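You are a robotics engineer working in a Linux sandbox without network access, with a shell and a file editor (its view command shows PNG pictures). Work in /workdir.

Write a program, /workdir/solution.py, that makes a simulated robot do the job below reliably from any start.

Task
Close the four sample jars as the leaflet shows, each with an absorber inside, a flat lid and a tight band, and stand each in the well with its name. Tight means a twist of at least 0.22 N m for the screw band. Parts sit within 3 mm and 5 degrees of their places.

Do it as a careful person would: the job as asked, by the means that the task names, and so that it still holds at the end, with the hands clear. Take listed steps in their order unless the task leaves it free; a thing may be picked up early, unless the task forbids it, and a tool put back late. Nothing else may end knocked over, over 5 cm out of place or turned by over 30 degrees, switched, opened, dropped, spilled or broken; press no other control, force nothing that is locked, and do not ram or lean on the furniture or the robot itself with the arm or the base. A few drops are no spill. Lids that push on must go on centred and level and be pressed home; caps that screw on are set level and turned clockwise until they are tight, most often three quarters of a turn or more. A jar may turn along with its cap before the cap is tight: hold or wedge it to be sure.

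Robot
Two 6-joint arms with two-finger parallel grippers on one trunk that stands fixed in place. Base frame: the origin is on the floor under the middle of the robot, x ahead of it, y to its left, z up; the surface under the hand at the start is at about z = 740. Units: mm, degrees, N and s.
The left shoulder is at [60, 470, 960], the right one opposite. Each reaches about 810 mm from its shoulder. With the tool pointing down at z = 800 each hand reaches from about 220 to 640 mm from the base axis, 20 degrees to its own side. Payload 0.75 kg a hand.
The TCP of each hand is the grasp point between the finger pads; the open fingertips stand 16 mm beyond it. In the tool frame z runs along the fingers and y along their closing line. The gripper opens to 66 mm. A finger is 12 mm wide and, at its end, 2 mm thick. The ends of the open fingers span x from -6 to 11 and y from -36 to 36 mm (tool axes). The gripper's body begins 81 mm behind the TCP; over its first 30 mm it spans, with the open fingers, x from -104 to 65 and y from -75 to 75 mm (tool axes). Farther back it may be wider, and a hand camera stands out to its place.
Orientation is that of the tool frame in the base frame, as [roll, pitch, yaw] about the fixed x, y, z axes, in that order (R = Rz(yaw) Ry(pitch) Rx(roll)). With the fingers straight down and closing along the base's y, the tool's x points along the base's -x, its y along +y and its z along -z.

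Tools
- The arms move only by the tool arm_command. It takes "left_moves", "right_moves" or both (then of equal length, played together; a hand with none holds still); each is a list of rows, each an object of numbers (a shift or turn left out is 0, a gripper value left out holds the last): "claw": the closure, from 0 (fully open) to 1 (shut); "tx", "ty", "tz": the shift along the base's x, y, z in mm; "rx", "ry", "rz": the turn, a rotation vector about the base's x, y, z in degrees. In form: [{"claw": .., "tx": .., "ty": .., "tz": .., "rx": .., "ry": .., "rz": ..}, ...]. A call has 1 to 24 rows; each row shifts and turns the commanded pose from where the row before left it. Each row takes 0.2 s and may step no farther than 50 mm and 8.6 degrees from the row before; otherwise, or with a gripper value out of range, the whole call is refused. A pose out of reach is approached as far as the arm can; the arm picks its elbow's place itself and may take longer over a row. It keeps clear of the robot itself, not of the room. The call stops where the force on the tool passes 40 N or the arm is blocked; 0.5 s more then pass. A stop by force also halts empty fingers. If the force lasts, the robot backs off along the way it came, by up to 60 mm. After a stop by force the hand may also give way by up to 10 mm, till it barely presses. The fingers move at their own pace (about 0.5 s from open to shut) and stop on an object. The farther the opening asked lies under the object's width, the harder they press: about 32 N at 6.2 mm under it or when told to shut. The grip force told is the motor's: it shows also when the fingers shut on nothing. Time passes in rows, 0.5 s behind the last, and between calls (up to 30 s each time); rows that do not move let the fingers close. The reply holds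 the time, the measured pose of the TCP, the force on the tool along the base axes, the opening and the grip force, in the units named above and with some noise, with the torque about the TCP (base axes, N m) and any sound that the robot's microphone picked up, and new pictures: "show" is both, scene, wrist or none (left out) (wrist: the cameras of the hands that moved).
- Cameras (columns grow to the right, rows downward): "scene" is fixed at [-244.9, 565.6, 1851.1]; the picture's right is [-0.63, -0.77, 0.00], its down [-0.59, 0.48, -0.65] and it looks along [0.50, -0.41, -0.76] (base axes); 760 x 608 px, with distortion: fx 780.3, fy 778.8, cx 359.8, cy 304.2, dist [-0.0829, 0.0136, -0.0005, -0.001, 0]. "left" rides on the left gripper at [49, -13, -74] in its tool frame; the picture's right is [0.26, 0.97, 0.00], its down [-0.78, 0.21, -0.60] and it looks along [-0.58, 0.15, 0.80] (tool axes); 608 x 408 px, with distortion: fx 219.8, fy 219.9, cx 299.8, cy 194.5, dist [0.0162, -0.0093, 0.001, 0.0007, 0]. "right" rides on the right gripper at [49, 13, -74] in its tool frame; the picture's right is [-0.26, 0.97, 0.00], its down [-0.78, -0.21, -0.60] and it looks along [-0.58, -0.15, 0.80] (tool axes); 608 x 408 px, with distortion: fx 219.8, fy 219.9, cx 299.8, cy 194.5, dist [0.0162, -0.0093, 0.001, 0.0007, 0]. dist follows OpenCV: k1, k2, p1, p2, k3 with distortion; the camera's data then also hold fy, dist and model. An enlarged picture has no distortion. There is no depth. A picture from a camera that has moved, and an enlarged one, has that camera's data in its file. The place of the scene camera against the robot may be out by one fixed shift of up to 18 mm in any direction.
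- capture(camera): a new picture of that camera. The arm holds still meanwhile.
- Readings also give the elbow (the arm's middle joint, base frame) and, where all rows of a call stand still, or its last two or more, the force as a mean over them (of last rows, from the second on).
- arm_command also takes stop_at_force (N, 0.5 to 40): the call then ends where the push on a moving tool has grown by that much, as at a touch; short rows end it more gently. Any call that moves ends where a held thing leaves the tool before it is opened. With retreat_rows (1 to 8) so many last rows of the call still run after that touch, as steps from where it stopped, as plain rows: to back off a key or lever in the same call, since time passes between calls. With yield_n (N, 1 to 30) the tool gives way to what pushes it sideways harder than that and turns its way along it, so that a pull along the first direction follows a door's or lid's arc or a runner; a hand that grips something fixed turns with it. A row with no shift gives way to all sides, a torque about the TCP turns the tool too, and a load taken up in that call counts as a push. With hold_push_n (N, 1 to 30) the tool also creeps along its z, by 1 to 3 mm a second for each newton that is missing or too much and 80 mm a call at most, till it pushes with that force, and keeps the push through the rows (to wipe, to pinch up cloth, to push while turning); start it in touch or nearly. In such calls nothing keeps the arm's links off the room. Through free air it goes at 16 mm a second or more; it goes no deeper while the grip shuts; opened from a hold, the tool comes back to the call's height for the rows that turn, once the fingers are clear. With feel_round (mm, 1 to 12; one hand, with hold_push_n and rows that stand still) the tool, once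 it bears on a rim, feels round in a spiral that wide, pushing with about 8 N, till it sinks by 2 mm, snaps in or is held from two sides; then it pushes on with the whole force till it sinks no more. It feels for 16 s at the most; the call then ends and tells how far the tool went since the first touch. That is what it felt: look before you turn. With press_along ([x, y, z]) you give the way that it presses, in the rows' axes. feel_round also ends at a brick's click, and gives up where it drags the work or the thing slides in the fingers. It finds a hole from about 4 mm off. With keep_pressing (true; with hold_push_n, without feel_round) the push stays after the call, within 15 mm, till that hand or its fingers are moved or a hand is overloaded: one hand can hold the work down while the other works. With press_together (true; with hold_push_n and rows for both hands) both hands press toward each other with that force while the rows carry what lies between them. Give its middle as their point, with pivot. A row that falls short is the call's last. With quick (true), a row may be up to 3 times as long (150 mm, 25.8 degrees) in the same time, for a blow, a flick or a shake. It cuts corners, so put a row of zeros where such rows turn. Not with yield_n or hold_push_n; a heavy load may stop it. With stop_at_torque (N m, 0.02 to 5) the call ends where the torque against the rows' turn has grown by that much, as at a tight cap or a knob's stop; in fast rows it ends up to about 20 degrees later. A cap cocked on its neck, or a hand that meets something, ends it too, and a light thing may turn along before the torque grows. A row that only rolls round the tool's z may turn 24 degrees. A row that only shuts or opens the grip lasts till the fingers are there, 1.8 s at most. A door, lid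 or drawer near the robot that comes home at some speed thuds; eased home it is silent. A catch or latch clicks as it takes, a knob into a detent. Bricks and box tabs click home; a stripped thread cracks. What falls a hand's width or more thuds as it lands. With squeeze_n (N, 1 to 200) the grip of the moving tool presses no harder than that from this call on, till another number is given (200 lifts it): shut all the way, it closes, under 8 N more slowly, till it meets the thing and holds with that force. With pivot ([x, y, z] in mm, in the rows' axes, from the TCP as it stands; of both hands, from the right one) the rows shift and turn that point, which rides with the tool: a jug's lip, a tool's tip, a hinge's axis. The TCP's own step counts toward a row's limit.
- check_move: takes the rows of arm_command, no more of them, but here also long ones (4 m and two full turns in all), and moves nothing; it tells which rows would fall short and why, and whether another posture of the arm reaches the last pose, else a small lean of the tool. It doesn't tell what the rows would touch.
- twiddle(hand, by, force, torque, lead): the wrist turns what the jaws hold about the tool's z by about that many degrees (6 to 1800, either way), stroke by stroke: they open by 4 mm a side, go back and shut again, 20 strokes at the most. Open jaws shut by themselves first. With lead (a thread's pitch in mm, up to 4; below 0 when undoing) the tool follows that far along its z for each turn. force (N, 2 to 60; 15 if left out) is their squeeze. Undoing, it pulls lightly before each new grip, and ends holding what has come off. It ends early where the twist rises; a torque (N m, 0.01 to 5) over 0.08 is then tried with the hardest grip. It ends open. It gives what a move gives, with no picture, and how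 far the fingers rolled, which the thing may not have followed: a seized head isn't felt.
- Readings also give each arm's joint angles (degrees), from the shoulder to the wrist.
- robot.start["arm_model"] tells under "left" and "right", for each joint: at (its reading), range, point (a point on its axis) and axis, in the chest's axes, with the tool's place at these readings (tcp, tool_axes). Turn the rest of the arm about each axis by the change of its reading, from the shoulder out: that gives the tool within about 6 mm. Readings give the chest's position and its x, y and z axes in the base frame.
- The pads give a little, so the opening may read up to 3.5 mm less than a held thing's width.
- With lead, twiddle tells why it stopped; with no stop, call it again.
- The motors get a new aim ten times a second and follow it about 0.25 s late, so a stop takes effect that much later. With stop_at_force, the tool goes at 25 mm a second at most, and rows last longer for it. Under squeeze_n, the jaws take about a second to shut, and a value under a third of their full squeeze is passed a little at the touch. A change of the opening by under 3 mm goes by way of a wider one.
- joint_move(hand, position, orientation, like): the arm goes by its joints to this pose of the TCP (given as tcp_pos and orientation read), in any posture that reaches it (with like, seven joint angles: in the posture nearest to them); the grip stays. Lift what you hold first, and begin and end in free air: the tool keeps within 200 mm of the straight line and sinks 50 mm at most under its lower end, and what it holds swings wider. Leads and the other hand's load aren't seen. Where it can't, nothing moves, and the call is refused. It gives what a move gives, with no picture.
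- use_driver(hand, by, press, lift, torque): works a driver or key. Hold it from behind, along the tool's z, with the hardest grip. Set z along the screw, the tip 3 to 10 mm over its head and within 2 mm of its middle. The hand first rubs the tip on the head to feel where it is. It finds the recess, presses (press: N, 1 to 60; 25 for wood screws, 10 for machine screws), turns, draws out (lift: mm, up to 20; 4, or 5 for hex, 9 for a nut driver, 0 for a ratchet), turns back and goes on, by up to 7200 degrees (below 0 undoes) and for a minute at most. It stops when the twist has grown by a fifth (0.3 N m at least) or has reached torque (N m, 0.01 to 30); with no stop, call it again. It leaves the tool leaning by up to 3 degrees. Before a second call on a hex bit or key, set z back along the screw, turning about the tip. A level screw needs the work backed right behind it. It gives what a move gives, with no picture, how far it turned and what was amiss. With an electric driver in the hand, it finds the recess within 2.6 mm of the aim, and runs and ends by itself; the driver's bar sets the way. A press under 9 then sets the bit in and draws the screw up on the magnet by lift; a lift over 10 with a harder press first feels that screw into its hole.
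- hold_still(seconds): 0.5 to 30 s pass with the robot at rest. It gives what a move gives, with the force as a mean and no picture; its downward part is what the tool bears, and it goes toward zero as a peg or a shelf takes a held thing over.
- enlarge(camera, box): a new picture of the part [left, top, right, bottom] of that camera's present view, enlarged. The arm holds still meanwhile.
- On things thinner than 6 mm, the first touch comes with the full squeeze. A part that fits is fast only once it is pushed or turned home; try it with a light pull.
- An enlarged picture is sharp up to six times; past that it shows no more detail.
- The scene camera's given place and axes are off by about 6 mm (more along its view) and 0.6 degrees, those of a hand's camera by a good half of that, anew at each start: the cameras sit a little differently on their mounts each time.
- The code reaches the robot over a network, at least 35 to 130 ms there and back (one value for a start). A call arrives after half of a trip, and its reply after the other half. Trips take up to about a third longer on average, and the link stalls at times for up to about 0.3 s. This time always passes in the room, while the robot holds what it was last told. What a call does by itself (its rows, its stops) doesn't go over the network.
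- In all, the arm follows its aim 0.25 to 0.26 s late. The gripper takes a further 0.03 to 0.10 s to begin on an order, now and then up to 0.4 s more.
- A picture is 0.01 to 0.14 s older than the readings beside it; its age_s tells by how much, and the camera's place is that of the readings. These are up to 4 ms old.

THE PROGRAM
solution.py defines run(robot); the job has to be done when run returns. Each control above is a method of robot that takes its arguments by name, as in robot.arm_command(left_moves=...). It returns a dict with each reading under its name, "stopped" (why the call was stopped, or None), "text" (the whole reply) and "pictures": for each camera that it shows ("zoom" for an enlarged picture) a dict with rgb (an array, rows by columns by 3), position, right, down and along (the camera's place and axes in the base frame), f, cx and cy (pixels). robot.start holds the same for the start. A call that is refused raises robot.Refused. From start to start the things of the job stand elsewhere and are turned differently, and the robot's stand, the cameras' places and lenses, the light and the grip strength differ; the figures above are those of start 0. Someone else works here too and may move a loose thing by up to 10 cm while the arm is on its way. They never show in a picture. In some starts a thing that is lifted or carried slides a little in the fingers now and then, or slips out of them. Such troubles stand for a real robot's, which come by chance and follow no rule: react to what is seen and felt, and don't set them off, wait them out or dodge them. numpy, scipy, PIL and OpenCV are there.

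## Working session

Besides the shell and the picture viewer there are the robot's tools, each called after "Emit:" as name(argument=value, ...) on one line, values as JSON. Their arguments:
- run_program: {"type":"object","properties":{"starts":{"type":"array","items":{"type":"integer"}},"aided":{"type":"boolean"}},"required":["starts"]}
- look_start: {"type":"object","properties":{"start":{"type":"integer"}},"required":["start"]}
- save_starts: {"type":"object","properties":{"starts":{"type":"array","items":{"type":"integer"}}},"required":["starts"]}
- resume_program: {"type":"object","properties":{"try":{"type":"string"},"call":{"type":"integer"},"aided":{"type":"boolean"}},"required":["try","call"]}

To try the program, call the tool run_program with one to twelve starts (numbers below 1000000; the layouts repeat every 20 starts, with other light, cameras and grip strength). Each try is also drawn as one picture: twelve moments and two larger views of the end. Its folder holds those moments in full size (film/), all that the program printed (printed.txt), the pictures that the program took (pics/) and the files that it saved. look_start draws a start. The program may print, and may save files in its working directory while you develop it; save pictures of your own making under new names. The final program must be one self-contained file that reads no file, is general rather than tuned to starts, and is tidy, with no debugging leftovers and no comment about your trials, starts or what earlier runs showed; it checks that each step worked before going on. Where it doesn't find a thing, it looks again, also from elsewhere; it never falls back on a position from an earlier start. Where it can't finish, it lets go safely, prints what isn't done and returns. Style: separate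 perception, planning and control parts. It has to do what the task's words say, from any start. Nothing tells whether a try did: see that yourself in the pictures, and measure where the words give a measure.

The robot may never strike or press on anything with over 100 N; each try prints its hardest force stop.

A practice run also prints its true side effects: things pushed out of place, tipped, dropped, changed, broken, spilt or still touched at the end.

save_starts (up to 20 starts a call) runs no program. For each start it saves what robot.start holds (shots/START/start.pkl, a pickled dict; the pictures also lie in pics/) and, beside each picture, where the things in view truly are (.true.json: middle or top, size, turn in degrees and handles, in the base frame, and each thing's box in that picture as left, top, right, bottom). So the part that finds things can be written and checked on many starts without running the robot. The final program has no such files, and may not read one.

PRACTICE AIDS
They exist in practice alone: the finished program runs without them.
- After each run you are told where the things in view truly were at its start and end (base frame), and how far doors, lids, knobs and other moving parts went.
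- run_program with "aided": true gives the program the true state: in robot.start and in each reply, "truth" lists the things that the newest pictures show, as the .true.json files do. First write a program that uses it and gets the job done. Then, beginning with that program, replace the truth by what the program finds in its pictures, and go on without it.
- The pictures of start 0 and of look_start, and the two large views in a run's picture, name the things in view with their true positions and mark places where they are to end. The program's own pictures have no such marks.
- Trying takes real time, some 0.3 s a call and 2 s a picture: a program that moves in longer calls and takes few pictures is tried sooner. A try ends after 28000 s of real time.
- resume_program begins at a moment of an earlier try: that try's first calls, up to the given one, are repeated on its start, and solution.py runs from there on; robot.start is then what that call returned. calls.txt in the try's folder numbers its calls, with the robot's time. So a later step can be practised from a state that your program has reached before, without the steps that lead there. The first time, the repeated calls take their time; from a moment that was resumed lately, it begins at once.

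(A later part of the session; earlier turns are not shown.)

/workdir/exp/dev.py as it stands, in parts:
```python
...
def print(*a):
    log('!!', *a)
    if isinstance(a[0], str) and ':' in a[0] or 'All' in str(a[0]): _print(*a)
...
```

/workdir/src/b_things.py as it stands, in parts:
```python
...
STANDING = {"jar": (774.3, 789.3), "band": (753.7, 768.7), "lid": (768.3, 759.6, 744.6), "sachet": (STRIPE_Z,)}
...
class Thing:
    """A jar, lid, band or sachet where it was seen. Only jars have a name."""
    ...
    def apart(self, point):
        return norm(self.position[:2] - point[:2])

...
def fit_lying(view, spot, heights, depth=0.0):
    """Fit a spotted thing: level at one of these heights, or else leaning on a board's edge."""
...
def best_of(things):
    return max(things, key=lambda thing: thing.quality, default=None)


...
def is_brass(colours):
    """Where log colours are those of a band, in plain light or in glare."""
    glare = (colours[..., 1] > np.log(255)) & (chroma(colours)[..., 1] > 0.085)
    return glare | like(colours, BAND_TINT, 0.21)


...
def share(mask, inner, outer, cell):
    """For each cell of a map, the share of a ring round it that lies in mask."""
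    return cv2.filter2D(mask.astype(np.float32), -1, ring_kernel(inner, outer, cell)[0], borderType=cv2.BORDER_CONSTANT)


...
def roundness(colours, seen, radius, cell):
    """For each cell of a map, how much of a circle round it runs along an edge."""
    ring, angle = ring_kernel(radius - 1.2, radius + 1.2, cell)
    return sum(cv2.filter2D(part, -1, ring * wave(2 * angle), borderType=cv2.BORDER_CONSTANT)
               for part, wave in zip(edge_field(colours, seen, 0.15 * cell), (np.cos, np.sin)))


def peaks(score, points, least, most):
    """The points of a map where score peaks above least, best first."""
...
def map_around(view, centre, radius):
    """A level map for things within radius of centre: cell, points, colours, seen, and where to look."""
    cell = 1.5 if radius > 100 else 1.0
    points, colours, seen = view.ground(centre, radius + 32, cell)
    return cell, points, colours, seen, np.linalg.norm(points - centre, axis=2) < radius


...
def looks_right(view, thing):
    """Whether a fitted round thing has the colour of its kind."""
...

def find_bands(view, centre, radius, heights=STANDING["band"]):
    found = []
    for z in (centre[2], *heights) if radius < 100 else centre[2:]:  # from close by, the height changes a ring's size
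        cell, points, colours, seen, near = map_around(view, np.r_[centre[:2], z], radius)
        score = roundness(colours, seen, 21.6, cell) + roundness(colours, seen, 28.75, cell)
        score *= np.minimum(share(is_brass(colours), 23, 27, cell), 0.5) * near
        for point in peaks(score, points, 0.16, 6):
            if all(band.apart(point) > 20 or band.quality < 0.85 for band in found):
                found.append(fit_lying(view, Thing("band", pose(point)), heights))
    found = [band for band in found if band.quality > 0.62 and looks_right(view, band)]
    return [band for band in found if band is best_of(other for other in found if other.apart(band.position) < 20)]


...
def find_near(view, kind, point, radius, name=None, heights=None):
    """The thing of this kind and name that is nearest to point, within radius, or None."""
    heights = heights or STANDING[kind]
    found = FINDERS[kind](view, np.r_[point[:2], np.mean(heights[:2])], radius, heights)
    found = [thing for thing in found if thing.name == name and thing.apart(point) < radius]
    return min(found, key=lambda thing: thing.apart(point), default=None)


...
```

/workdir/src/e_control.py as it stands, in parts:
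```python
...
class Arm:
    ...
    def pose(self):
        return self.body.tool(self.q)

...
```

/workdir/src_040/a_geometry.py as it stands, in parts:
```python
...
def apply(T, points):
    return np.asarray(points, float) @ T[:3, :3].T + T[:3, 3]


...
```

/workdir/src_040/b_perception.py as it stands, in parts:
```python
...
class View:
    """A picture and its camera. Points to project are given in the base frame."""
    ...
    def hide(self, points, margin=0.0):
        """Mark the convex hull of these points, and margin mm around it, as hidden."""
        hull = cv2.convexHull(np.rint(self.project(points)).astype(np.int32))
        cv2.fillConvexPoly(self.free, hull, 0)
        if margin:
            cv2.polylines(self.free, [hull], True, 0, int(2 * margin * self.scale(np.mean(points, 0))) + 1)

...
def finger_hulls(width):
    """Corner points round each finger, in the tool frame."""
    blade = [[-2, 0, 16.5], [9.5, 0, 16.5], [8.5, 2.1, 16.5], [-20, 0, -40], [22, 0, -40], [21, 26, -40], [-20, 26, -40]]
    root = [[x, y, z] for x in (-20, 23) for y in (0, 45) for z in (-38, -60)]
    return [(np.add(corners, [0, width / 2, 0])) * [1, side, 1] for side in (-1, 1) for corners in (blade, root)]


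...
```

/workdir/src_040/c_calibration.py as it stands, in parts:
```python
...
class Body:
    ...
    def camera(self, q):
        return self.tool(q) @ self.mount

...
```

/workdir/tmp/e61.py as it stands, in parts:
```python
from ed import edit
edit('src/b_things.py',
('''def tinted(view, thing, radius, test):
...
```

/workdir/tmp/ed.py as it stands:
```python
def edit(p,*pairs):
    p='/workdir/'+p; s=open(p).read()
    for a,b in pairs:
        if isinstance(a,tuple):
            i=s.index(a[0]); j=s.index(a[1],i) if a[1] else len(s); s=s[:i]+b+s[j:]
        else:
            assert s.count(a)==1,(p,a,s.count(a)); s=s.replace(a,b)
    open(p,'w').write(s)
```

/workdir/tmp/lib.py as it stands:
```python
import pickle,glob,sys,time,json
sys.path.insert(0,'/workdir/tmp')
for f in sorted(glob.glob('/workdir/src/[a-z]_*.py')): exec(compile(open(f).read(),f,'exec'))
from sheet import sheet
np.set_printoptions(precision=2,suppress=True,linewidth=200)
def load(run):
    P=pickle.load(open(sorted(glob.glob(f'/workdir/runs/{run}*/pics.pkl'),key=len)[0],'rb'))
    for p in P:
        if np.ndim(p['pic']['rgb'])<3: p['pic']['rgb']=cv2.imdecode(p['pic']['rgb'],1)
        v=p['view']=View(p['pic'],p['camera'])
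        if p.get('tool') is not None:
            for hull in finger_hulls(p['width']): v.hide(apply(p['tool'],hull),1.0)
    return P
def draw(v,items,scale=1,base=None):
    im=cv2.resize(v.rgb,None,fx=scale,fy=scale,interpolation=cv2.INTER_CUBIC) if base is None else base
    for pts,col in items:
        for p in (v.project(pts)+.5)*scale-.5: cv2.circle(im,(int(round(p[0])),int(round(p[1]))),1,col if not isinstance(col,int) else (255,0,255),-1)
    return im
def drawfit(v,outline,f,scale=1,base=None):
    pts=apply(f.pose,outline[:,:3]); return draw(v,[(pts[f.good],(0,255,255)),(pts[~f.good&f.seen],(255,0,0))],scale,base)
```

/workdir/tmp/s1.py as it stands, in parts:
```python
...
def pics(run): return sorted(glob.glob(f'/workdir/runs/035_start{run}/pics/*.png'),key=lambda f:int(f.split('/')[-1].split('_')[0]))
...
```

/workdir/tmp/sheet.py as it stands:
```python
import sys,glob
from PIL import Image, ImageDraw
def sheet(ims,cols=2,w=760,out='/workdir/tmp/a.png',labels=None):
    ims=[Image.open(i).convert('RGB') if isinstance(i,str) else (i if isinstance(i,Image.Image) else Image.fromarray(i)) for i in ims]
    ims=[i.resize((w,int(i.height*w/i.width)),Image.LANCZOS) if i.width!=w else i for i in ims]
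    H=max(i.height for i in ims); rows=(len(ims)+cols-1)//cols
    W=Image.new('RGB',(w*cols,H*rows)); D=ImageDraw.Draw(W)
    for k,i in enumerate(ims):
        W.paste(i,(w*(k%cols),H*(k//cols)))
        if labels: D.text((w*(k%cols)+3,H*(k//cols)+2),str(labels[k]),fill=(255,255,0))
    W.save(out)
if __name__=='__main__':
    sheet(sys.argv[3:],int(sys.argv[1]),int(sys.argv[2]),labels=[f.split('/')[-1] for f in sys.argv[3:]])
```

```bash
cd /workdir; cat src/f_scout.py src/b_ztable.py; cat mk.sh exp/dev.py
```

```text
# ============================================================================= job

HAND_FOR = {"jar": "left", "sachet": "left", "lid": "right", "band": "right"}
UNDER = {"sachet": "jar", "lid": "jar", "band": "lid"}
SURVEY = {"left": [(310, 90), (600, 110), (600, 410), (440, 410), (290, 410)],
          "right": [(290, -290), (440, -110), (600, -290), (440, -340)]}


def need(option, trouble):
    """The choice of a (cost, choice) pair, if there is a usable one."""
    if not np.isfinite(option[0]):
        raise Setback(trouble)
    return option[1]


class Scout:
    """Knows where things are, and takes the hands' cameras to look."""

    def __init__(self, robot):
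        self.arms = {hand: Arm(robot, hand, Body(robot.start, hand)) for hand in HANDS}
        self.bodies = {hand: arm.body for hand, arm in self.arms.items()}
        self.table, self.holder = Table(), None
        self.loose, self.stacks = [], {name: {} for name in WELLS}
        self.active = None  # the hand at work
        self.retry = 0  # how often the present step has failed; each time things are seen from elsewhere

    @property
    def clock(self):
        return max(arm.reply["t"] for arm in self.arms.values())

    def relief(self, leave_out=(), holder=True):
        """The heights of all, bar the things that stand at these points."""
        things = self.loose + [thing for stack in self.stacks.values() for thing in stack.values()]
        things = [thing for thing in things if all(thing.apart(point) > 10 for point in leave_out)]
        return Relief(self.table, self.holder if holder else None, things)

    def use(self, hand):
        """That arm, with the other one out of its way."""
        if self.active not in (None, hand):
            self.rest(self.active)
        self.active = hand
        return self.arms[hand]

    def rest(self, hand):
        arm = self.arms[hand]
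        arm.travel(pose(arm.chain.shoulder * [0, 1, 0] + [330, 0, 1000], tool_axes(0)), self.relief())

    def look(self, arm, target, half=None, distance=180.0, lean=0.0, turn=0.0):
        relief, heading = self.relief(), bearing(arm.body, target) + turn
        T = need(plan_view(arm.body, relief, target, distance, lean, heading, arm.held), "no place to look from")
        arm.travel(T, relief)
        return arm.past_load(arm.look(target, half))

    def calibrate(self):
        calibration = Calibration(self.bodies)
        for hand, arm in self.arms.items():
            self.rest(hand)
            for turn in range(0, 100, 25):
                view = arm.look(apply(arm.pose, [0, 0, TIP_Z]), 45.0)
                view.free[:] = 1
                tips = find_fingertips(view, arm.pose, arm.width)
                if tips is not None:
                    calibration.add_fingertips(hand, view, tips)
                    break
                arm.move(arm.pose @ pose((0, 0, 10), rot_z(25)))
        calibration.solve()
        near, yaws = self.search_holder(4.0).position, range(0, 360, 6)
        for hand in HANDS:
            arm, tilt = self.use(hand), 4.0
            for T in calibration_views(arm.body, np.r_[near[:2], HOLDER_Z], 6):
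                arm.travel(T, self.relief())
                view = arm.look()
                fit = find_holder(view, near, 20 * tilt, yaws, tilt) or find_holder(view, near, 130.0, tilt=4.0)
                if fit:
                    calibration.add_holder(hand, arm.q, view, fit, norm((fit.position - near)[:2]) > 10 * tilt)
                    calibration.solve()
                    self.holder, tilt = calibration.holder(), 2.0
                    near, yaws = self.holder[:3, 3], calibration.places[-1][2] + np.array([-8, 0, 8])
            if sum(sighting[0] == hand for sighting in calibration.sightings) < 4:
                raise Setback(f"the {hand} camera saw too little of the holder")

    def search_holder(self, tilt):
        arm = self.use("left")
        for x, y in ((480, 70), (400, 70), (540, 0), (540, 170)):
            target = np.array([x, y, HOLDER_Z])
            fit = find_holder(self.look(arm, target, distance=340.0), target, 140.0, tilt=tilt)
            if fit:
                return fit
        raise Setback("the holder is not to be seen")

    def refit_holder(self, view, radius):
        """Bring the holder's place up to date from a picture that should show it within radius."""
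        tops = [max(stack.values(), key=lambda thing: thing.top) for stack in self.stacks.values() if stack]
        fit = refit_loaded(view, self.holder, tops, radius)
        if fit:
            z = np.clip(fit.position[2], HOLDER_Z - 1.5, HOLDER_Z + 2.0)
            self.set_holder(pose(np.r_[fit.position[:2], z], rot_z(azimuth(fit.pose[:3, 0]))))
        return fit

    def glance(self, arm):
        """Bring the holder's place up to date from where the hand is."""
        return self.refit_holder(arm.past_load(arm.look()), 10.0)

    def set_holder(self, holder):
        for stack in self.stacks.values():
            stack.update({kind: thing.at(holder @ inv(self.holder) @ thing.pose) for kind, thing in stack.items()})
        self.holder = holder

    def look_at_holder(self, arm):
        for turn, radius in ((0, 40.0), (40, 70.0), (-40, 120.0)):
            view = self.look(arm, self.holder[:3, 3], distance=210 + radius, turn=turn)
            if self.refit_holder(view, radius):
                return view
        raise Setback("the holder is not where it was")

    def look_in(self, arm, name, lean, turn=0.0):
        return self.look(arm, well(self.holder, name) + 34 * UP, 55.0, 170.0, lean, turn)

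    def examine(self, arm, name, kinds):
        """What tops a well, as this hand sees it: a thing of the first of these kinds that is there, or None."""
        stack = self.stacks[name]
        for turn in (0, 45, -45):
            view = self.look_in(arm, name, 15 if "band" in kinds else 0, turn)
            self.glance(arm)
            for rank, kind in enumerate(kinds):
                thing = find_seated(view, kind, well(self.holder, name), name)
                if thing:
                    self.stacks[name] = {under: stack[under] for under in stack if under not in kinds[:rank]} | {kind: thing}
                    return thing
            if turn == 0:
                self.look_at_holder(arm)

    def seat(self, name, kind):
        """Where a thing of this kind belongs, going by what it comes to lie on."""
        under = self.stacks[name].get(UNDER.get(kind))
        mouth = well(self.holder, name)
        return np.r_[(under.position if under else mouth)[:2], mouth[2] + SEATED.get(kind, 0.0)]

    def sits_well(self, name, thing, kind, tilt=2.8):
        """Whether what tops a well is of this kind and lies at its height, level within tilt."""
        return bool(thing and thing.kind == kind and thing.tilt < tilt and thing.position[2] < self.seat(name, kind)[2] + 3)

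    def note(self, thing, sure):
        """Enter a loose thing in the list, in place of an earlier or worse sighting of it."""
        same = [old for old in self.loose if old.kind == thing.kind and old.name == thing.name
                and (thing.name or old.apart(thing.position) < 25)]
        if sure or all(old.quality < thing.quality or old.apart(thing.position) > 35 for old in same):
            self.loose = [old for old in self.loose if old not in same] + [thing]

    def may_be(self, thing):
        """Whether a loose thing can be what and where it seems to be."""
        jars = [jar for jar in self.loose if jar.kind == "jar" and thing.kind != "jar"]
        others = jars + [old for old in self.loose if thing.kind == "sachet" and old.kind != "sachet"]
        others += [old for old in self.loose if (thing.kind, old.kind) == ("lid", "band") and old.quality > thing.quality - 0.1]
        others += [jar for stack in self.stacks.values() for jar in stack.values()]
        cell = self.table.cells(thing.position)
        return (self.table.heights[cell] < BOARD_Z + 15 and all(old.apart(thing.position) > 40 for old in others)
                and not self.table.hull(holder_corners(self.holder))[cell]
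                and not (thing.kind == "jar" and self.stacks[thing.name])
                and (thing.kind != "sachet" or self.table.boards[cell]))

    def take_in(self, view, radius=300.0):
        """Note all loose things that a wide picture shows."""
        x, y = view.camera[:2, 3] + (40, 0)
        found = spot_jars(view, np.array([x, y, 781.0]), radius)
        found += find_bands(view, np.array([x, y, 762.0]), radius)
        found += find_lids(view, np.array([x, y, 768.3]), radius, STANDING["lid"][:1])
        found += [mark.at(shifted(mark.pose, 8 * UP)) for mark in spot_sachets(view, np.array([x, y, 760.0]), radius)]
        for thing in found:
            if self.may_be(thing):
                self.note(thing, False)

    def survey(self, hands=HANDS, shift=(0, 0)):
        views = []
        for hand in hands:
            arm = self.use(hand)
            for point in SURVEY[hand]:
                target, side = np.r_[np.add(point, shift), 750.0], np.sign(arm.chain.shoulder[1])
                views.append(self.look(arm, target, distance=340.0, turn=-15 * side - bearing(arm.body, target)))
        if not self.table.boards.any():
            for view in views:
                self.table.add(view)
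            self.table.read(self.holder)
        for view in views:
            self.take_in(view)

    def known(self, kind, name=None):
        return [thing for thing in self.loose if thing.kind == kind and thing.name == name]

    def inspect(self, arm, thing):
        """A close look at a loose thing. If it is not there, the neighbourhood is looked over instead."""
        lean = {"jar": 0, "lid": 0, "band": 15, "sachet": 20}[thing.kind]
        facing = wrap(azimuth(-thing.pose[:3, 0]) - bearing(arm.body, thing.position)) if thing.kind == "sachet" else 0
        seen, sides = None, [(0, 0), (30, -12), (-30, -20), (0, -28)] if thing.kind != "sachet" else [(0, 0), (30, 0), (-30, 0)]
        for turn, more in np.roll(sides, -self.retry, 0)[:3]:
            view = self.look(arm, thing.position, 60.0, lean=lean + more, turn=facing + turn)
            found = find_near(view, thing.kind, thing.position, 30.0, thing.name)
            if found and found.tilt > 12 and not self.table.near_edge(found.position):
                found = level_instead(view, found)
            seen = best_of(filter(None, [seen, found]))
            if seen and seen.quality >= 0.8:
                break
        self.loose = [old for old in self.loose if old is not thing]
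        if seen:
            self.note(seen, True)
        else:
            self.take_in(self.look(arm, thing.position, distance=320.0))
            self.loose = [old for old in self.loose if old.kind != thing.kind or old.apart(thing.position) > 20]
        return seen


class Table:
    """The table from above, pieced together from pictures: its wood, its boards and the leaflet."""

    CELL, CORNER = 2.0, np.array([100.0, -700.0])

    def __init__(self):
        self.xy = self.CORNER + self.CELL * np.moveaxis(np.indices((420, 740)), 0, -1)
        self.colours = np.zeros(self.xy.shape[:2] + (3,), np.float32)
        self.steepness = np.zeros(self.xy.shape[:2])
        self.wood = self.boards = np.zeros(self.xy.shape[:2], bool)
        self.heights = np.where(self.xy[..., 0] < 205, PLATFORM_Z, TABLE_Z).astype(np.float32)

    def cells(self, points):
        index = np.rint((np.asarray(points)[..., :2] - self.CORNER) / self.CELL).astype(int)
        return tuple(np.moveaxis(np.clip(index, 0, np.array(self.heights.shape) - 1), -1, 0))

    def hull(self, points):
        """The cells under the convex hull of some points."""
        mask = np.zeros(self.heights.shape, np.uint8)
        return cv2.fillConvexPoly(mask, cv2.convexHull(np.stack(self.cells(points)[::-1], -1).astype(np.int32)), 1) > 0

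    def disc(self, radius):
        return disc(radius, self.CELL)

    def near_edge(self, point):
        """Whether a thing at this point could lean on a board's edge."""
        return 0 < self.boards[np.linalg.norm(self.xy - point[:2], axis=2) < 42].mean() < 1

    def add(self, view):
        points = np.dstack([self.xy, np.full(self.heights.shape, BOARD_Z)])
        pixels, sight = view.project(points), view.camera[:3, 3] - points
        steepness = sight[..., 2] / np.linalg.norm(sight, axis=2) * view.shows(pixels) * (view.local(points)[..., 2] > 10)
        better = steepness > 0.9 * self.steepness
        self.colours[better], self.steepness[better] = view.sample(view.log, pixels)[better], steepness[better]

    def read(self, holder):
        """Tell wood, boards and leaflet apart. The leaflet leans back behind the holder's first place."""
        seen, tint, light = self.steepness > 0.5, chroma(self.colours), self.colours.mean(2)
        warmth, middle = tint.sum(2), seen & (np.abs(self.xy - (480, 50)) < (200, 640)).all(2)
        wood_warmth = np.percentile(warmth[middle], 65)
        self.wood = seen & (np.abs(warmth - wood_warmth) < 0.25) & like(self.colours, WOOD_TINT, 0.3)
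        white = seen & (warmth < wood_warmth - 0.28) & like(self.colours, WHITE_TINT, 0.3)
        white &= light > np.median(light[middle & self.wood]) - 0.3
        count, patches = cv2.connectedComponents(cv2.morphologyEx(white.astype(np.uint8), cv2.MORPH_OPEN, self.disc(9)))
        self.boards = np.zeros_like(white)
        for patch in (self.xy[patches == label] for label in range(1, count)):
            x, y = patch.mean(0) - holder[:2, 3]
            box = cv2.minAreaRect(patch.astype(np.float32))
            if len(patch) * self.CELL ** 2 > 20000 and max(box[1]) < 380 and -190 < x < 130 and abs(y) < 480:
                self.boards |= self.hull(cv2.boxPoints(box))
        beside = cv2.dilate(self.boards.astype(np.uint8), self.disc(12)) > 0
        ahead, aside = np.moveaxis(self.xy - holder[:2, 3], -1, 0)
        paper = white & ~beside & (ahead > 105) & (np.abs(aside) < 330)
        paper = cv2.morphologyEx(paper.astype(np.uint8), cv2.MORPH_OPEN, self.disc(4))
        behind = np.maximum.accumulate(cv2.dilate(paper, self.disc(14)), 0).cumsum(0) * self.CELL
        self.heights = np.maximum.reduce([np.where(self.xy[..., 0] < 205, PLATFORM_Z, TABLE_Z), self.boards * BOARD_Z,
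                                          np.minimum(TABLE_Z + 1.8 * behind, 1010)]).astype(np.float32)
#!/bin/bash
# ./mk.sh -> final file; ./mk.sh dev [more] -> with development hooks
cd /workdir; cat src/[a-g]_*.py > solution.py; for e in "$@"; do cat exp/$e.py >> solution.py; done; python -c "import ast;ast.parse(open('solution.py').read())"; python -m pyflakes solution.py 2>/dev/null | head


# ---------------------------------------------------------------- development hooks (not in the final file)
import sys, pickle, time, traceback, inspect, io
np.set_printoptions(precision=2, suppress=True, linewidth=220)
_OUT = open('o.txt', 'w', buffering=1); _PICS = []; _T0 = time.time(); _LAST = {'n': 0}
_print = print
def log(*a): _print(*a, file=_OUT)
def print(*a):
    log('!!', *a)
    if isinstance(a[0], str) and ':' in a[0] or 'All' in str(a[0]): _print(*a)
def _where(): return '/'.join(f.function for f in inspect.stack(0)[2:9][::-1] if f.function not in ('attempt', 'w', 'work', 'run', '_run', 'look', '<module>', 'main', '_a', '_l', '<lambda>'))
def _truth(r):
    t = r.get('truth'); return [] if t is None else (t if isinstance(t, list) else t['things'])
def _near(kind, p):
    c = [k for k in _LAST.get('truth', []) if k['name'].endswith(kind)]
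    k = min(c, key=lambda k: norm(np.array(k['centre'][:2]) - p[:2]), default=None)
    return k and (k['centre'], k['yaw'], k['tilt'])
_look = Arm.look
def _l(self, target=None, half=None):
    v = _look(self, target, half); _LAST['truth'] = _truth(_LAST['reply']); pic = dict(next(iter(_LAST['reply']['pictures'].values())))
    pic['rgb'] = cv2.imencode('.jpg', np.asarray(pic['rgb']), [1, 96, cv2.IMWRITE_JPEG_SAMPLING_FACTOR, cv2.IMWRITE_JPEG_SAMPLING_FACTOR_444])[1]
    _PICS.append(dict(tag=_where(), hand=self.hand, pic=pic, camera=v.camera, tool=self.pose, width=self.width, q=self.q, truth=_LAST['truth'], target=target, held=self.held and (self.held.kind, self.held.pose, self.held.name)))
    log(f'pic {len(_PICS) - 1} t={self.reply["t"]:.0f} call={_LAST.get("n")}', _PICS[-1]['tag']); return v
Arm.look = _l
_read = Arm.read
def _r(self, reply):
    _read(self, reply)
    extra = [l for l in reply['text'].split('\n') if not l.startswith(('left_', 'right_', 'chest', 't:')) and l.strip() and 'picture' not in l and 'truth' not in l and 'camera' not in l and 'joints allow' not in l and 'so far' not in l] if _LAST['n'] > 0 else []
    if extra: log('   text', _LAST['n'], ' | '.join(extra)[:300])
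    if np.abs(self.force).max() > 34: log('   force', _LAST['n'], self.force, _where())
Arm.read = _r
def _show(t): return t and (t.kind, t.name, t.position.round(1), 'tilt', round(t.tilt, 1), 'q', round(float(t.quality), 2))
def _wrap(owner, name, after):
    f = getattr(owner, name) if owner else globals()[name]
    def w(*a, **k):
        r = f(*a, **k); after(r, *a, **k); return r
    w.__name__ = name
    setattr(owner, name, w) if owner else globals().__setitem__(name, w)
def _h(arm): return arm.held and arm.held.at(arm.pose @ arm.held.pose)
_wrap(None, 'find_near', lambda r, v, kind, p, *a, **k: log('  near', _show(r), 'TRUE', _near(kind, p)))
_wrap(None, 'find_seated', lambda r, v, kind, p, *a, **k: r and log('  seated', _show(r), 'TRUE', _near(kind, p)))
_wrap(None, 'refit', lambda r, v, t, *a, **k: log('  refit', _show(r), 'moved', r and (r.position - t.position).round(1), 'TRUE', _near(t.kind, t.position)))
_wrap(Job, 'check_hold', lambda r, s, arm, *a: log('  held', _show(_h(arm)), 'in tool', arm.held.position, 'w', arm.width))
_wrap(Scout, 'refit_holder', lambda r, s, *a: log('  holder', r and (r.position.round(1), round(azimuth(r.pose[:3, 0]), 1), r.count, round(r.support, 2)), 'TRUE', _near('holder', s.holder[:3, 3])))
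_wrap(Scout, 'calibrate', lambda r, s: log('cal', [b.errors for b in s.bodies.values()], s.holder[:3, 3]))
_wrap(Scout, 'survey', lambda r, s, *a: log('survey', *['\n    ' + str(_show(t)) for t in sorted(s.loose, key=lambda t: t.kind)]))
_wrap(Arm, 'grip', lambda r, a, w, **k: log('  grip', w, '->', r, 'at', a.pose[:3, 3], 'lean', round(angle_between(a.pose[:3, 2], -UP)), 'F', a.force, 'q', a.q.round()))
_wrap(Arm, 'trim', lambda r, a, p, g, *x, **k: log('    trim', apply(a.pose, p) - g, 'F', a.force))
_wrap(Arm, 'sink', lambda r, a, p, g, *x: log('  sink', r, apply(a.pose, p) - g))
_wrap(Arm, 'feel_round', lambda r, a, *x: log('  FEEL', a.pose[:3, 3]))
def _tr(a, kind):
    _LAST['truth'] = _truth(_LAST['reply']); r = _near(kind, a.pose[:3, 3]); return r and (r[0][2], r[1])
_wrap(Arm, 'screw', lambda r, a, *x: log('    screw', x, r, 'q5', a.q[5].round(), a.pose[:3, 3].round(1), 'F', a.force.round(), 'M', a.torque[2], 'w', a.width, _tr(a, 'band'), _tr(a, 'jar')))
_let_go = Job.let_go
def _lg(self, arm):
    h = _h(arm); _LAST['truth'] = _truth(_LAST['reply']); under = {'lid': 'jar', 'band': 'lid'}.get(h.kind)
    a, b = _near(h.kind, h.position), under and _near(under, h.position)
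    log('  RELEASE', arm.hand, h.kind, h.position.round(2).tolist(), 'tilt', round(h.tilt, 1), 'TRUE', a, b, a and b and (np.array(a[0]) - b[0]).tolist())
    if _PICS: _PICS[-1]['release'] = dict(tool=arm.pose, held=h.pose, kind=h.kind, truth=_LAST['truth'], holder=self.scout.holder)
    _let_go(self, arm)
Job.let_go = _lg
_attempt = Job.attempt
class _Proxy:
    def __init__(s, r): s._r = r; s.start = r.start; s.Refused = r.Refused
    def __getattr__(s, name):
        def call(**k):
            _LAST['n'] += 1; _LAST['reply'] = getattr(s._r, name)(**k); return _LAST['reply']
        return call
_run = run
def run(robot):
    try: _run(_Proxy(robot))
    except Exception: log(traceback.format_exc()); _print('CRASH', traceback.format_exc()[-400:])
    finally: pickle.dump(_PICS, open('pics.pkl', 'wb')); log('end real', round(time.time() - _T0), 'cpu', round(time.process_time()), 'calls', _LAST.get('n'), 'pics', len(_PICS))
_wrap(None, 'fit_thing', lambda r, v, g, *a: sys._getframe(2).f_code.co_name == 'lay_on' and log('  hoverlid', _show(r), 'moved', (r.position - g.position).round(2)))
def _a(self, step, *a, **k):
    log('=====', step.__name__, [x for x in a if isinstance(x, str)], 'call', _LAST.get('n'), 'real', round(time.time() - _T0), 'cpu', round(time.process_time()))
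    return _attempt(self, step, *a, **k)
Job.attempt = _a
import zlib
def _flat(o):
    if isinstance(o, (Job, Scout, Arm, Body, Chain, Thing, Table)) or isinstance(o, View):
        return ('@', type(o).__name__, {k: _flat(v) for k, v in vars(o).items() if k not in ('robot', 'reply', 'xy', 'colours', 'steepness', 'bodies', 'rgb', 'log', 'free')})
    if type(o) is dict: return {k: _flat(v) for k, v in o.items()}
    if type(o) is list: return [_flat(v) for v in o]
    return o
def _unflat(o):
    if type(o) is tuple and len(o) == 3 and isinstance(o[0], str) and o[0] == '@':
        x = Table() if o[1] == 'Table' else object.__new__(globals()[o[1]]); vars(x).update({k: _unflat(v) for k, v in o[2].items()}); return x
    if type(o) is dict: return {k: _unflat(v) for k, v in o.items()}
    if type(o) is list: return [_unflat(v) for v in o]
    return o
def _load(path, robot):
    job = _unflat(pickle.loads(zlib.decompress(open(path, 'rb').read()))); s = job.scout
    s.bodies = {h: a.body for h, a in s.arms.items()}
    for a in s.arms.values():
        a.robot, a.chain = robot, a.body.chain
        if robot: a.read(robot.start)
    return job
_a2 = Job.attempt
def _a(self, step, *a, **k):
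    try: open(f'state_{_LAST["n"]}.z', 'wb').write(zlib.compress(pickle.dumps(_flat(self)), 1))
    except Exception: log(traceback.format_exc())
    return _a2(self, step, *a, **k)
Job.attempt = _a
_settle = Arm.settle
def _s(self):
    f = sys._getframe(1).f_locals; e = apply(self.pose, f['point']) - apply(f['T'], f['point']) - f['back']
    log('    slid to', (f['T'][:3, :3].T @ e).round(1), _where().split('/')[-2:]); _settle(self)
Arm.settle = _s
_nudge = Job.nudge
def _n(self, arm, name, thing):
    _LAST['truth'] = _truth(_LAST['reply']); b = _near(thing.kind, thing.position), _near('jar', thing.position)
    r = _nudge(self, arm, name, thing); _LAST['truth'] = _truth(_LAST['reply'])
    log('  NUDGE', r, _show(thing), 'off', (thing.position - self.scout.seat(name, thing.kind)).round(1), 'TRUE', b, '->', _near(thing.kind, thing.position), _near('jar', thing.position)); return r
Job.nudge = _n
```

```bash
cd /workdir/tmp; cat > t55.py <<'E'
from lib import *
ims=[]
P=load('041_start142')
for i in (140,177,189):
    v=P[i]['view']; t=P[i]['target']; centre=np.r_[t[:2],761.2]
    ims.append(v.rgb)
    for z in (768.7,):
        cell, points, colours, seen, near = map_around(v, np.r_[centre[:2], z], 30)
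        r=roundness(colours, seen, 21.6, cell) + roundness(colours, seen, 28.75, cell); s=share(is_brass(colours), 23, 27, cell)
        k=(r*near).argmax(); print(i,'r max',r.flat[k],s.flat[k],points.reshape(-1,3)[k])
        ims+= [np.clip(np.exp(colours),0,255).astype(np.uint8), np.dstack([np.clip(r*120,0,255).astype(np.uint8)]*3), np.dstack([is_brass(colours).astype(np.uint8)*255]*3)]
        for cap in (0.15,0.2,0.25,0.3):
            sc=r*np.minimum(s,cap)*near; p=peaks(sc,points,0,1)[0]
            b=fit_lying(v,Thing('band',pose(p)),STANDING['band']); print('   ',cap,p,b.position,round(b.tilt),round(b.quality,2),looks_right(v,b))
sheet(ims,4,400)
E
python t55.py
```

```text
140 r max 1.9059868 0.30156252 [ 509.54 -247.16  768.7 ]
    0.15 [ 509.54 -247.16  768.7 ] [ 508.49 -247.99  770.31] 0 0.97 True
    0.2 [ 509.54 -247.16  768.7 ] [ 508.49 -247.99  770.31] 0 0.97 True
    0.25 [ 509.54 -247.16  768.7 ] [ 508.49 -247.99  770.31] 0 0.97 True
    0.3 [ 509.54 -247.16  768.7 ] [ 508.49 -247.99  770.31] 0 0.97 True
177 r max 1.928334 0.36875 [ 509.   -248.42  768.7 ]
    0.15 [ 509.   -248.42  768.7 ] [ 508.47 -248.64  770.5 ] 0 0.97 True
    0.2 [ 509.   -248.42  768.7 ] [ 508.47 -248.64  770.5 ] 0 0.97 True
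    0.25 [ 509.   -248.42  768.7 ] [ 508.47 -248.64  770.5 ] 0 0.97 True
    0.3 [ 509.   -248.42  768.7 ] [ 508.47 -248.64  770.5 ] 0 0.97 True
189 r max 1.9200146 0.39531252 [ 508.92 -248.06  768.7 ]
    0.15 [ 508.92 -248.06  768.7 ] [ 508.4  -248.41  770.51] 0 0.98 True
    0.2 [ 508.92 -248.06  768.7 ] [ 508.4  -248.41  770.51] 0 0.98 True
    0.25 [ 508.92 -248.06  768.7 ] [ 508.4  -248.41  770.51] 0 0.98 True
    0.3 [ 508.92 -248.06  768.7 ] [ 508.4  -248.41  770.51] 0 0.98 True
```

View /workdir/tmp/a.png

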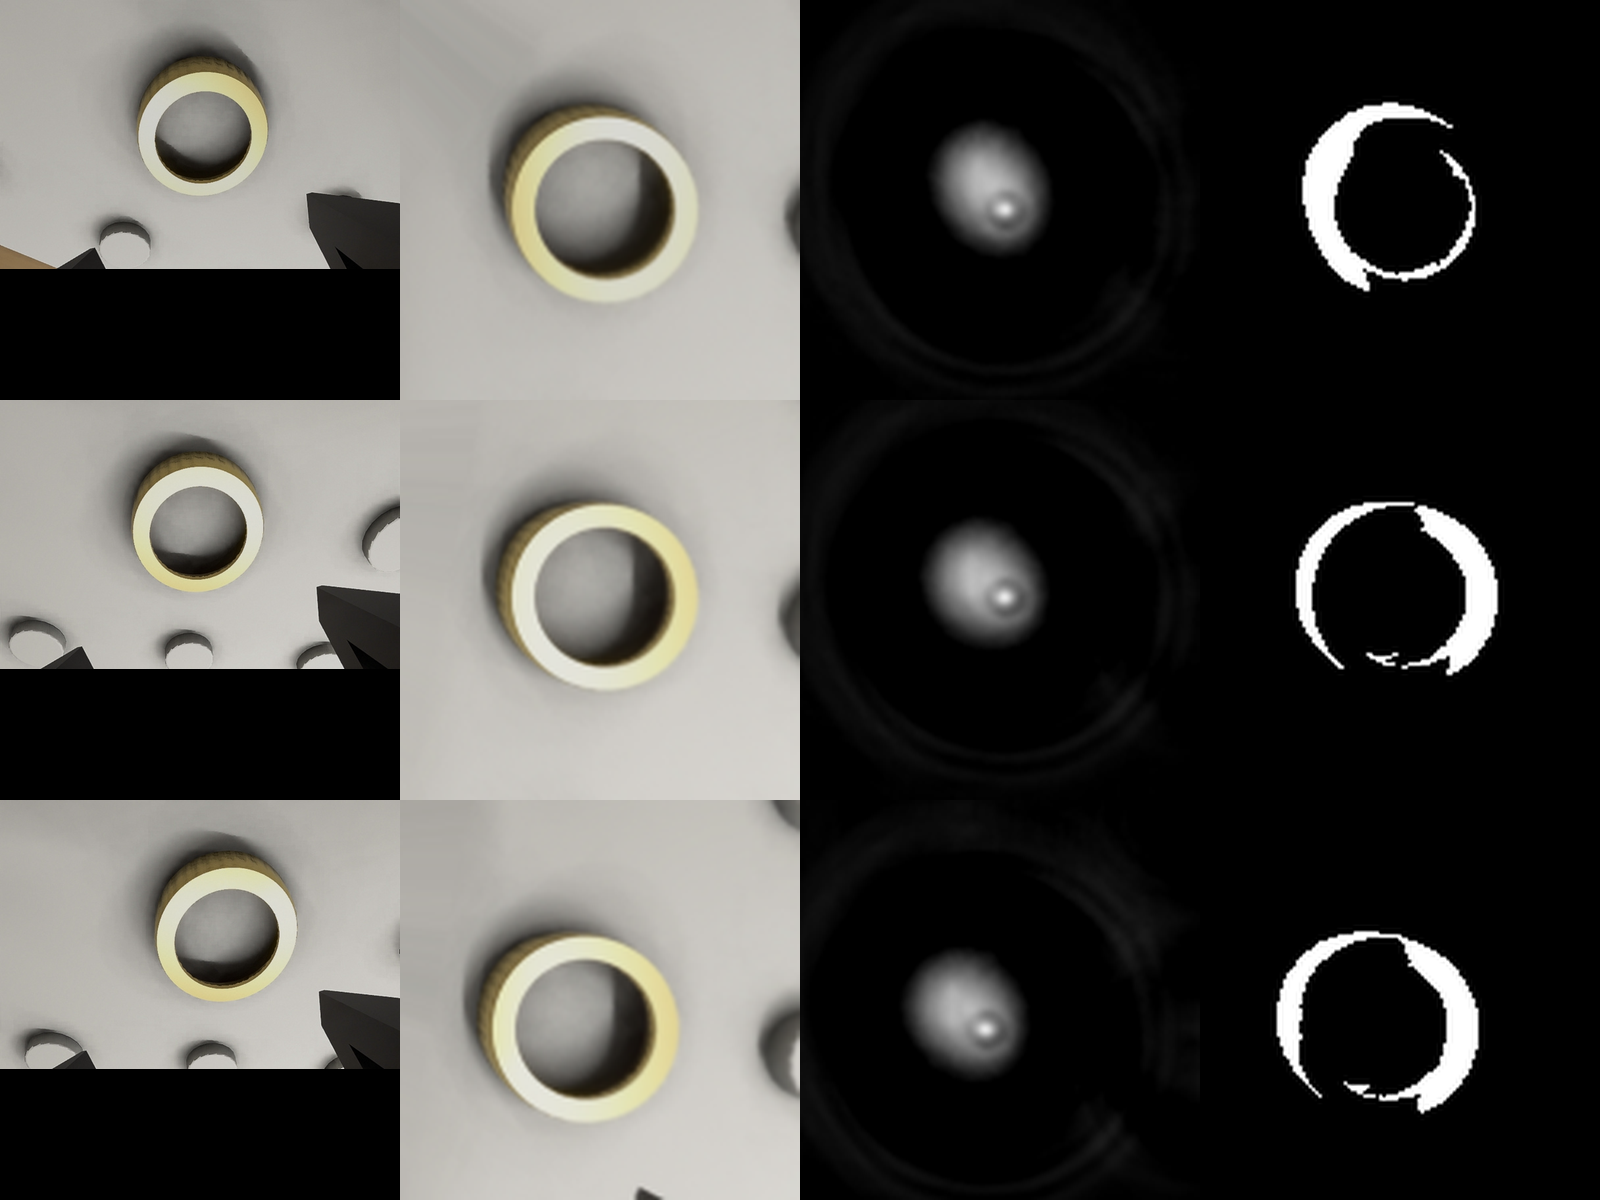

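```bash
cd /workdir/tmp; cat > t56.py <<'E'
from lib import *
from multiprocessing import Pool
def fb(view, centre, radius, cap, least, heights=STANDING["band"]):
    found = []
    for z in (centre[2], *heights) if radius < 100 else centre[2:]:
        cell, points, colours, seen, near = map_around(view, np.r_[centre[:2], z], radius)
        score = roundness(colours, seen, 21.6, cell) + roundness(colours, seen, 28.75, cell)
        score *= np.minimum(share(is_brass(colours), 23, 27, cell), cap) * near
        for point in peaks(score, points, least, 6):
            if all(band.apart(point) > 20 or band.quality < 0.85 for band in found):
                found.append(fit_lying(view, Thing("band", pose(point)), heights))
    found = [band for band in found if band.quality > 0.62 and looks_right(view, band)]
    return [band for band in found if band is best_of(other for other in found if other.apart(band.position) < 20)]
def go(run):
    P=load(run); out={}
    for cap,least in ((1,.16),(.28,.11)):
        t0=time.time(); ok=bad=0; cl=[]
        for i,p in enumerate(P):
            v=p['view']
            tr=[np.array(k['centre']) for k in p['truth'] if k['name'].endswith('band')]
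            if p['tag'].endswith('survey') and p['hand']=='right':
                x,y=v.camera[:2,3]+(40,0)
                for b in fb(v,np.array([x,y,762.]),300,cap,least):
                    if any(b.apart(k)<15 for k in tr): ok+=1
                    else: bad+=1
            if p['tag'].endswith('inspect') and 'add_band' in p['tag'] and v.focal[0]>300:
                f=fb(v,np.r_[p['target'][:2],761.2],30,cap,least); cl.append(round(max([b.quality for b in f],default=0),2))
        out[cap]=(ok,bad,[float(c) for c in cl],round(time.time()-t0))
    return run,out
if __name__=='__main__':
    for r,o in Pool(6).imap(go,[d.split('/')[-1] for d in sorted(glob.glob('/workdir/runs/041_*'))]):
        print(r)
        for k in o: print('   ',k,o[k])
E
nproc; time python t56.py
```

```text
2
Still running in the background as job /tmp/bash_jobs.1000/e7b9162858bd (pid 10626).
```

```bash
cat /tmp/bash_jobs.1000/e7b9162858bd/stdout; top -bn1 | head -15
```

```text
2
top - 04:35:23 up 16:14,  0 users,  load average: 8.73, 8.38, 5.71
Tasks: 88 total, 7 running, 81 sleep, 0 d-sleep, 0 stopped, 0 zombie
%Cpu(s): 80.5 us, 19.5 sy,  0.0 ni,  0.0 id,  0.0 wa,  0.0 hi,  0.0 si,  0.0 st 
MiB Mem :   3984.8 total,    392.4 free,   3635.4 used,    162.2 buff/cache     
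MiB Swap:      0.0 total,      0.0 free,      0.0 used.    349.4 avail Mem 

  PID USER      PR  NI    VIRT    RES    SHR S  %CPU  %MEM     TIME+ COMMAND
10636 agent     20   0 1378784 899260  13552 R  34.0  22.0   1:47.73 python3.13
10642 agent     20   0 1415200 941364  12972 R  34.0  23.1   1:48.18 python3.13
10651 agent     20   0 1078320 559924  11352 R  34.0  13.7   1:20.73 python3.13
10655 agent     20   0  881712 377768  11360 R  34.0   9.3   0:07.75 python3.13
10667 agent     20   0  618544 127344  13780 R  34.0   3.1   0:00.11 python3.13
10648 agent     20   0 1274928 757112  11400 R  29.1  18.6   1:32.82 python3.13
    1 root      10 -10   67920  14624  10048 S   4.9   0.4   6:34.65 process_a+
10674 agent     20   0    8484   5596   3340 R   4.9   0.1   0:00.01 top
```

```bash
kill -- -$(cat /tmp/bash_jobs.1000/e7b9162858bd/pid); sleep 1; cd /workdir/tmp; python - <<'E'
from ed import edit
edit('src/b_things.py',(('def find_bands','    found = [band for band in found if band.quality > 0.62'),'''def find_bands(view, centre, radius, heights=STANDING["band"]):
    found, close = [], radius < 100
    for z in (centre[2], *heights) if close else centre[2:]:  # from close by, the height changes a ring's size
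        cell, points, colours, seen, near = map_around(view, np.r_[centre[:2], z], radius)
        score = roundness(colours, seen, 21.6, cell) + roundness(colours, seen, 28.75, cell)
        score *= np.minimum(share(is_brass(colours), 23, 27, cell) / (0.25 if close else 0.6), 1) * near
        for point in peaks(score, points, 0.45 if close else 0.22, 6):
            if all(band.apart(point) > 20 or band.quality < 0.85 for band in found):
                found.append(fit_lying(view, Thing("band", pose(point)), heights))
'''))
E
cat > t57.py <<'E'
from lib import *
for run in sys.argv[1:]:
    P=pickle.load(open(f'/workdir/runs/{run}/pics.pkl','rb')); t0=time.time(); ok=bad=0; cl=[]; n=0
    for i,p in enumerate(P):
        wide=p['tag'].endswith('survey') and p['hand']=='right' and n<4; close=p['tag'].endswith('inspect') and 'add_band' in p['tag']
        if not (wide or close): continue
        p['pic']['rgb']=cv2.imdecode(p['pic']['rgb'],1); v=View(p['pic'],p['camera'])
        for hull in finger_hulls(p['width']): v.hide(apply(p['tool'],hull),1.0)
        tr=[np.array(k['centre']) for k in p['truth'] if k['name'].endswith('band')]
        if wide:
            n+=1; x,y=v.camera[:2,3]+(40,0)
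            for b in find_bands(v,np.array([x,y,762.]),300):
                if any(b.apart(k)<15 for k in tr): ok+=1
                else: bad+=1
        elif v.focal[0]>300:
            b=find_near(v,'band',p['target'],30); cl.append(float(round(b.quality,2)) if b else 0)
    print(run,ok,bad,cl,round(time.time()-t0),flush=True)
E
timeout 100 python t57.py 041_start142 041_start128 041_start127; cd ..; ./mk.sh dev
```

```text
041_start142 5 3 [0.98, 0.97, 1.0, 0.95, 0.97, 0.98, 0.97, 0.96, 0.98, 0.98, 0.98, 0.98] 15
041_start128 5 3 [0.92, 0.95, 0.95, 0, 0, 0.96, 0.82, 0.83] 11
041_start127 5 3 [0.95, 0.94, 0.99, 0.95] 8
```

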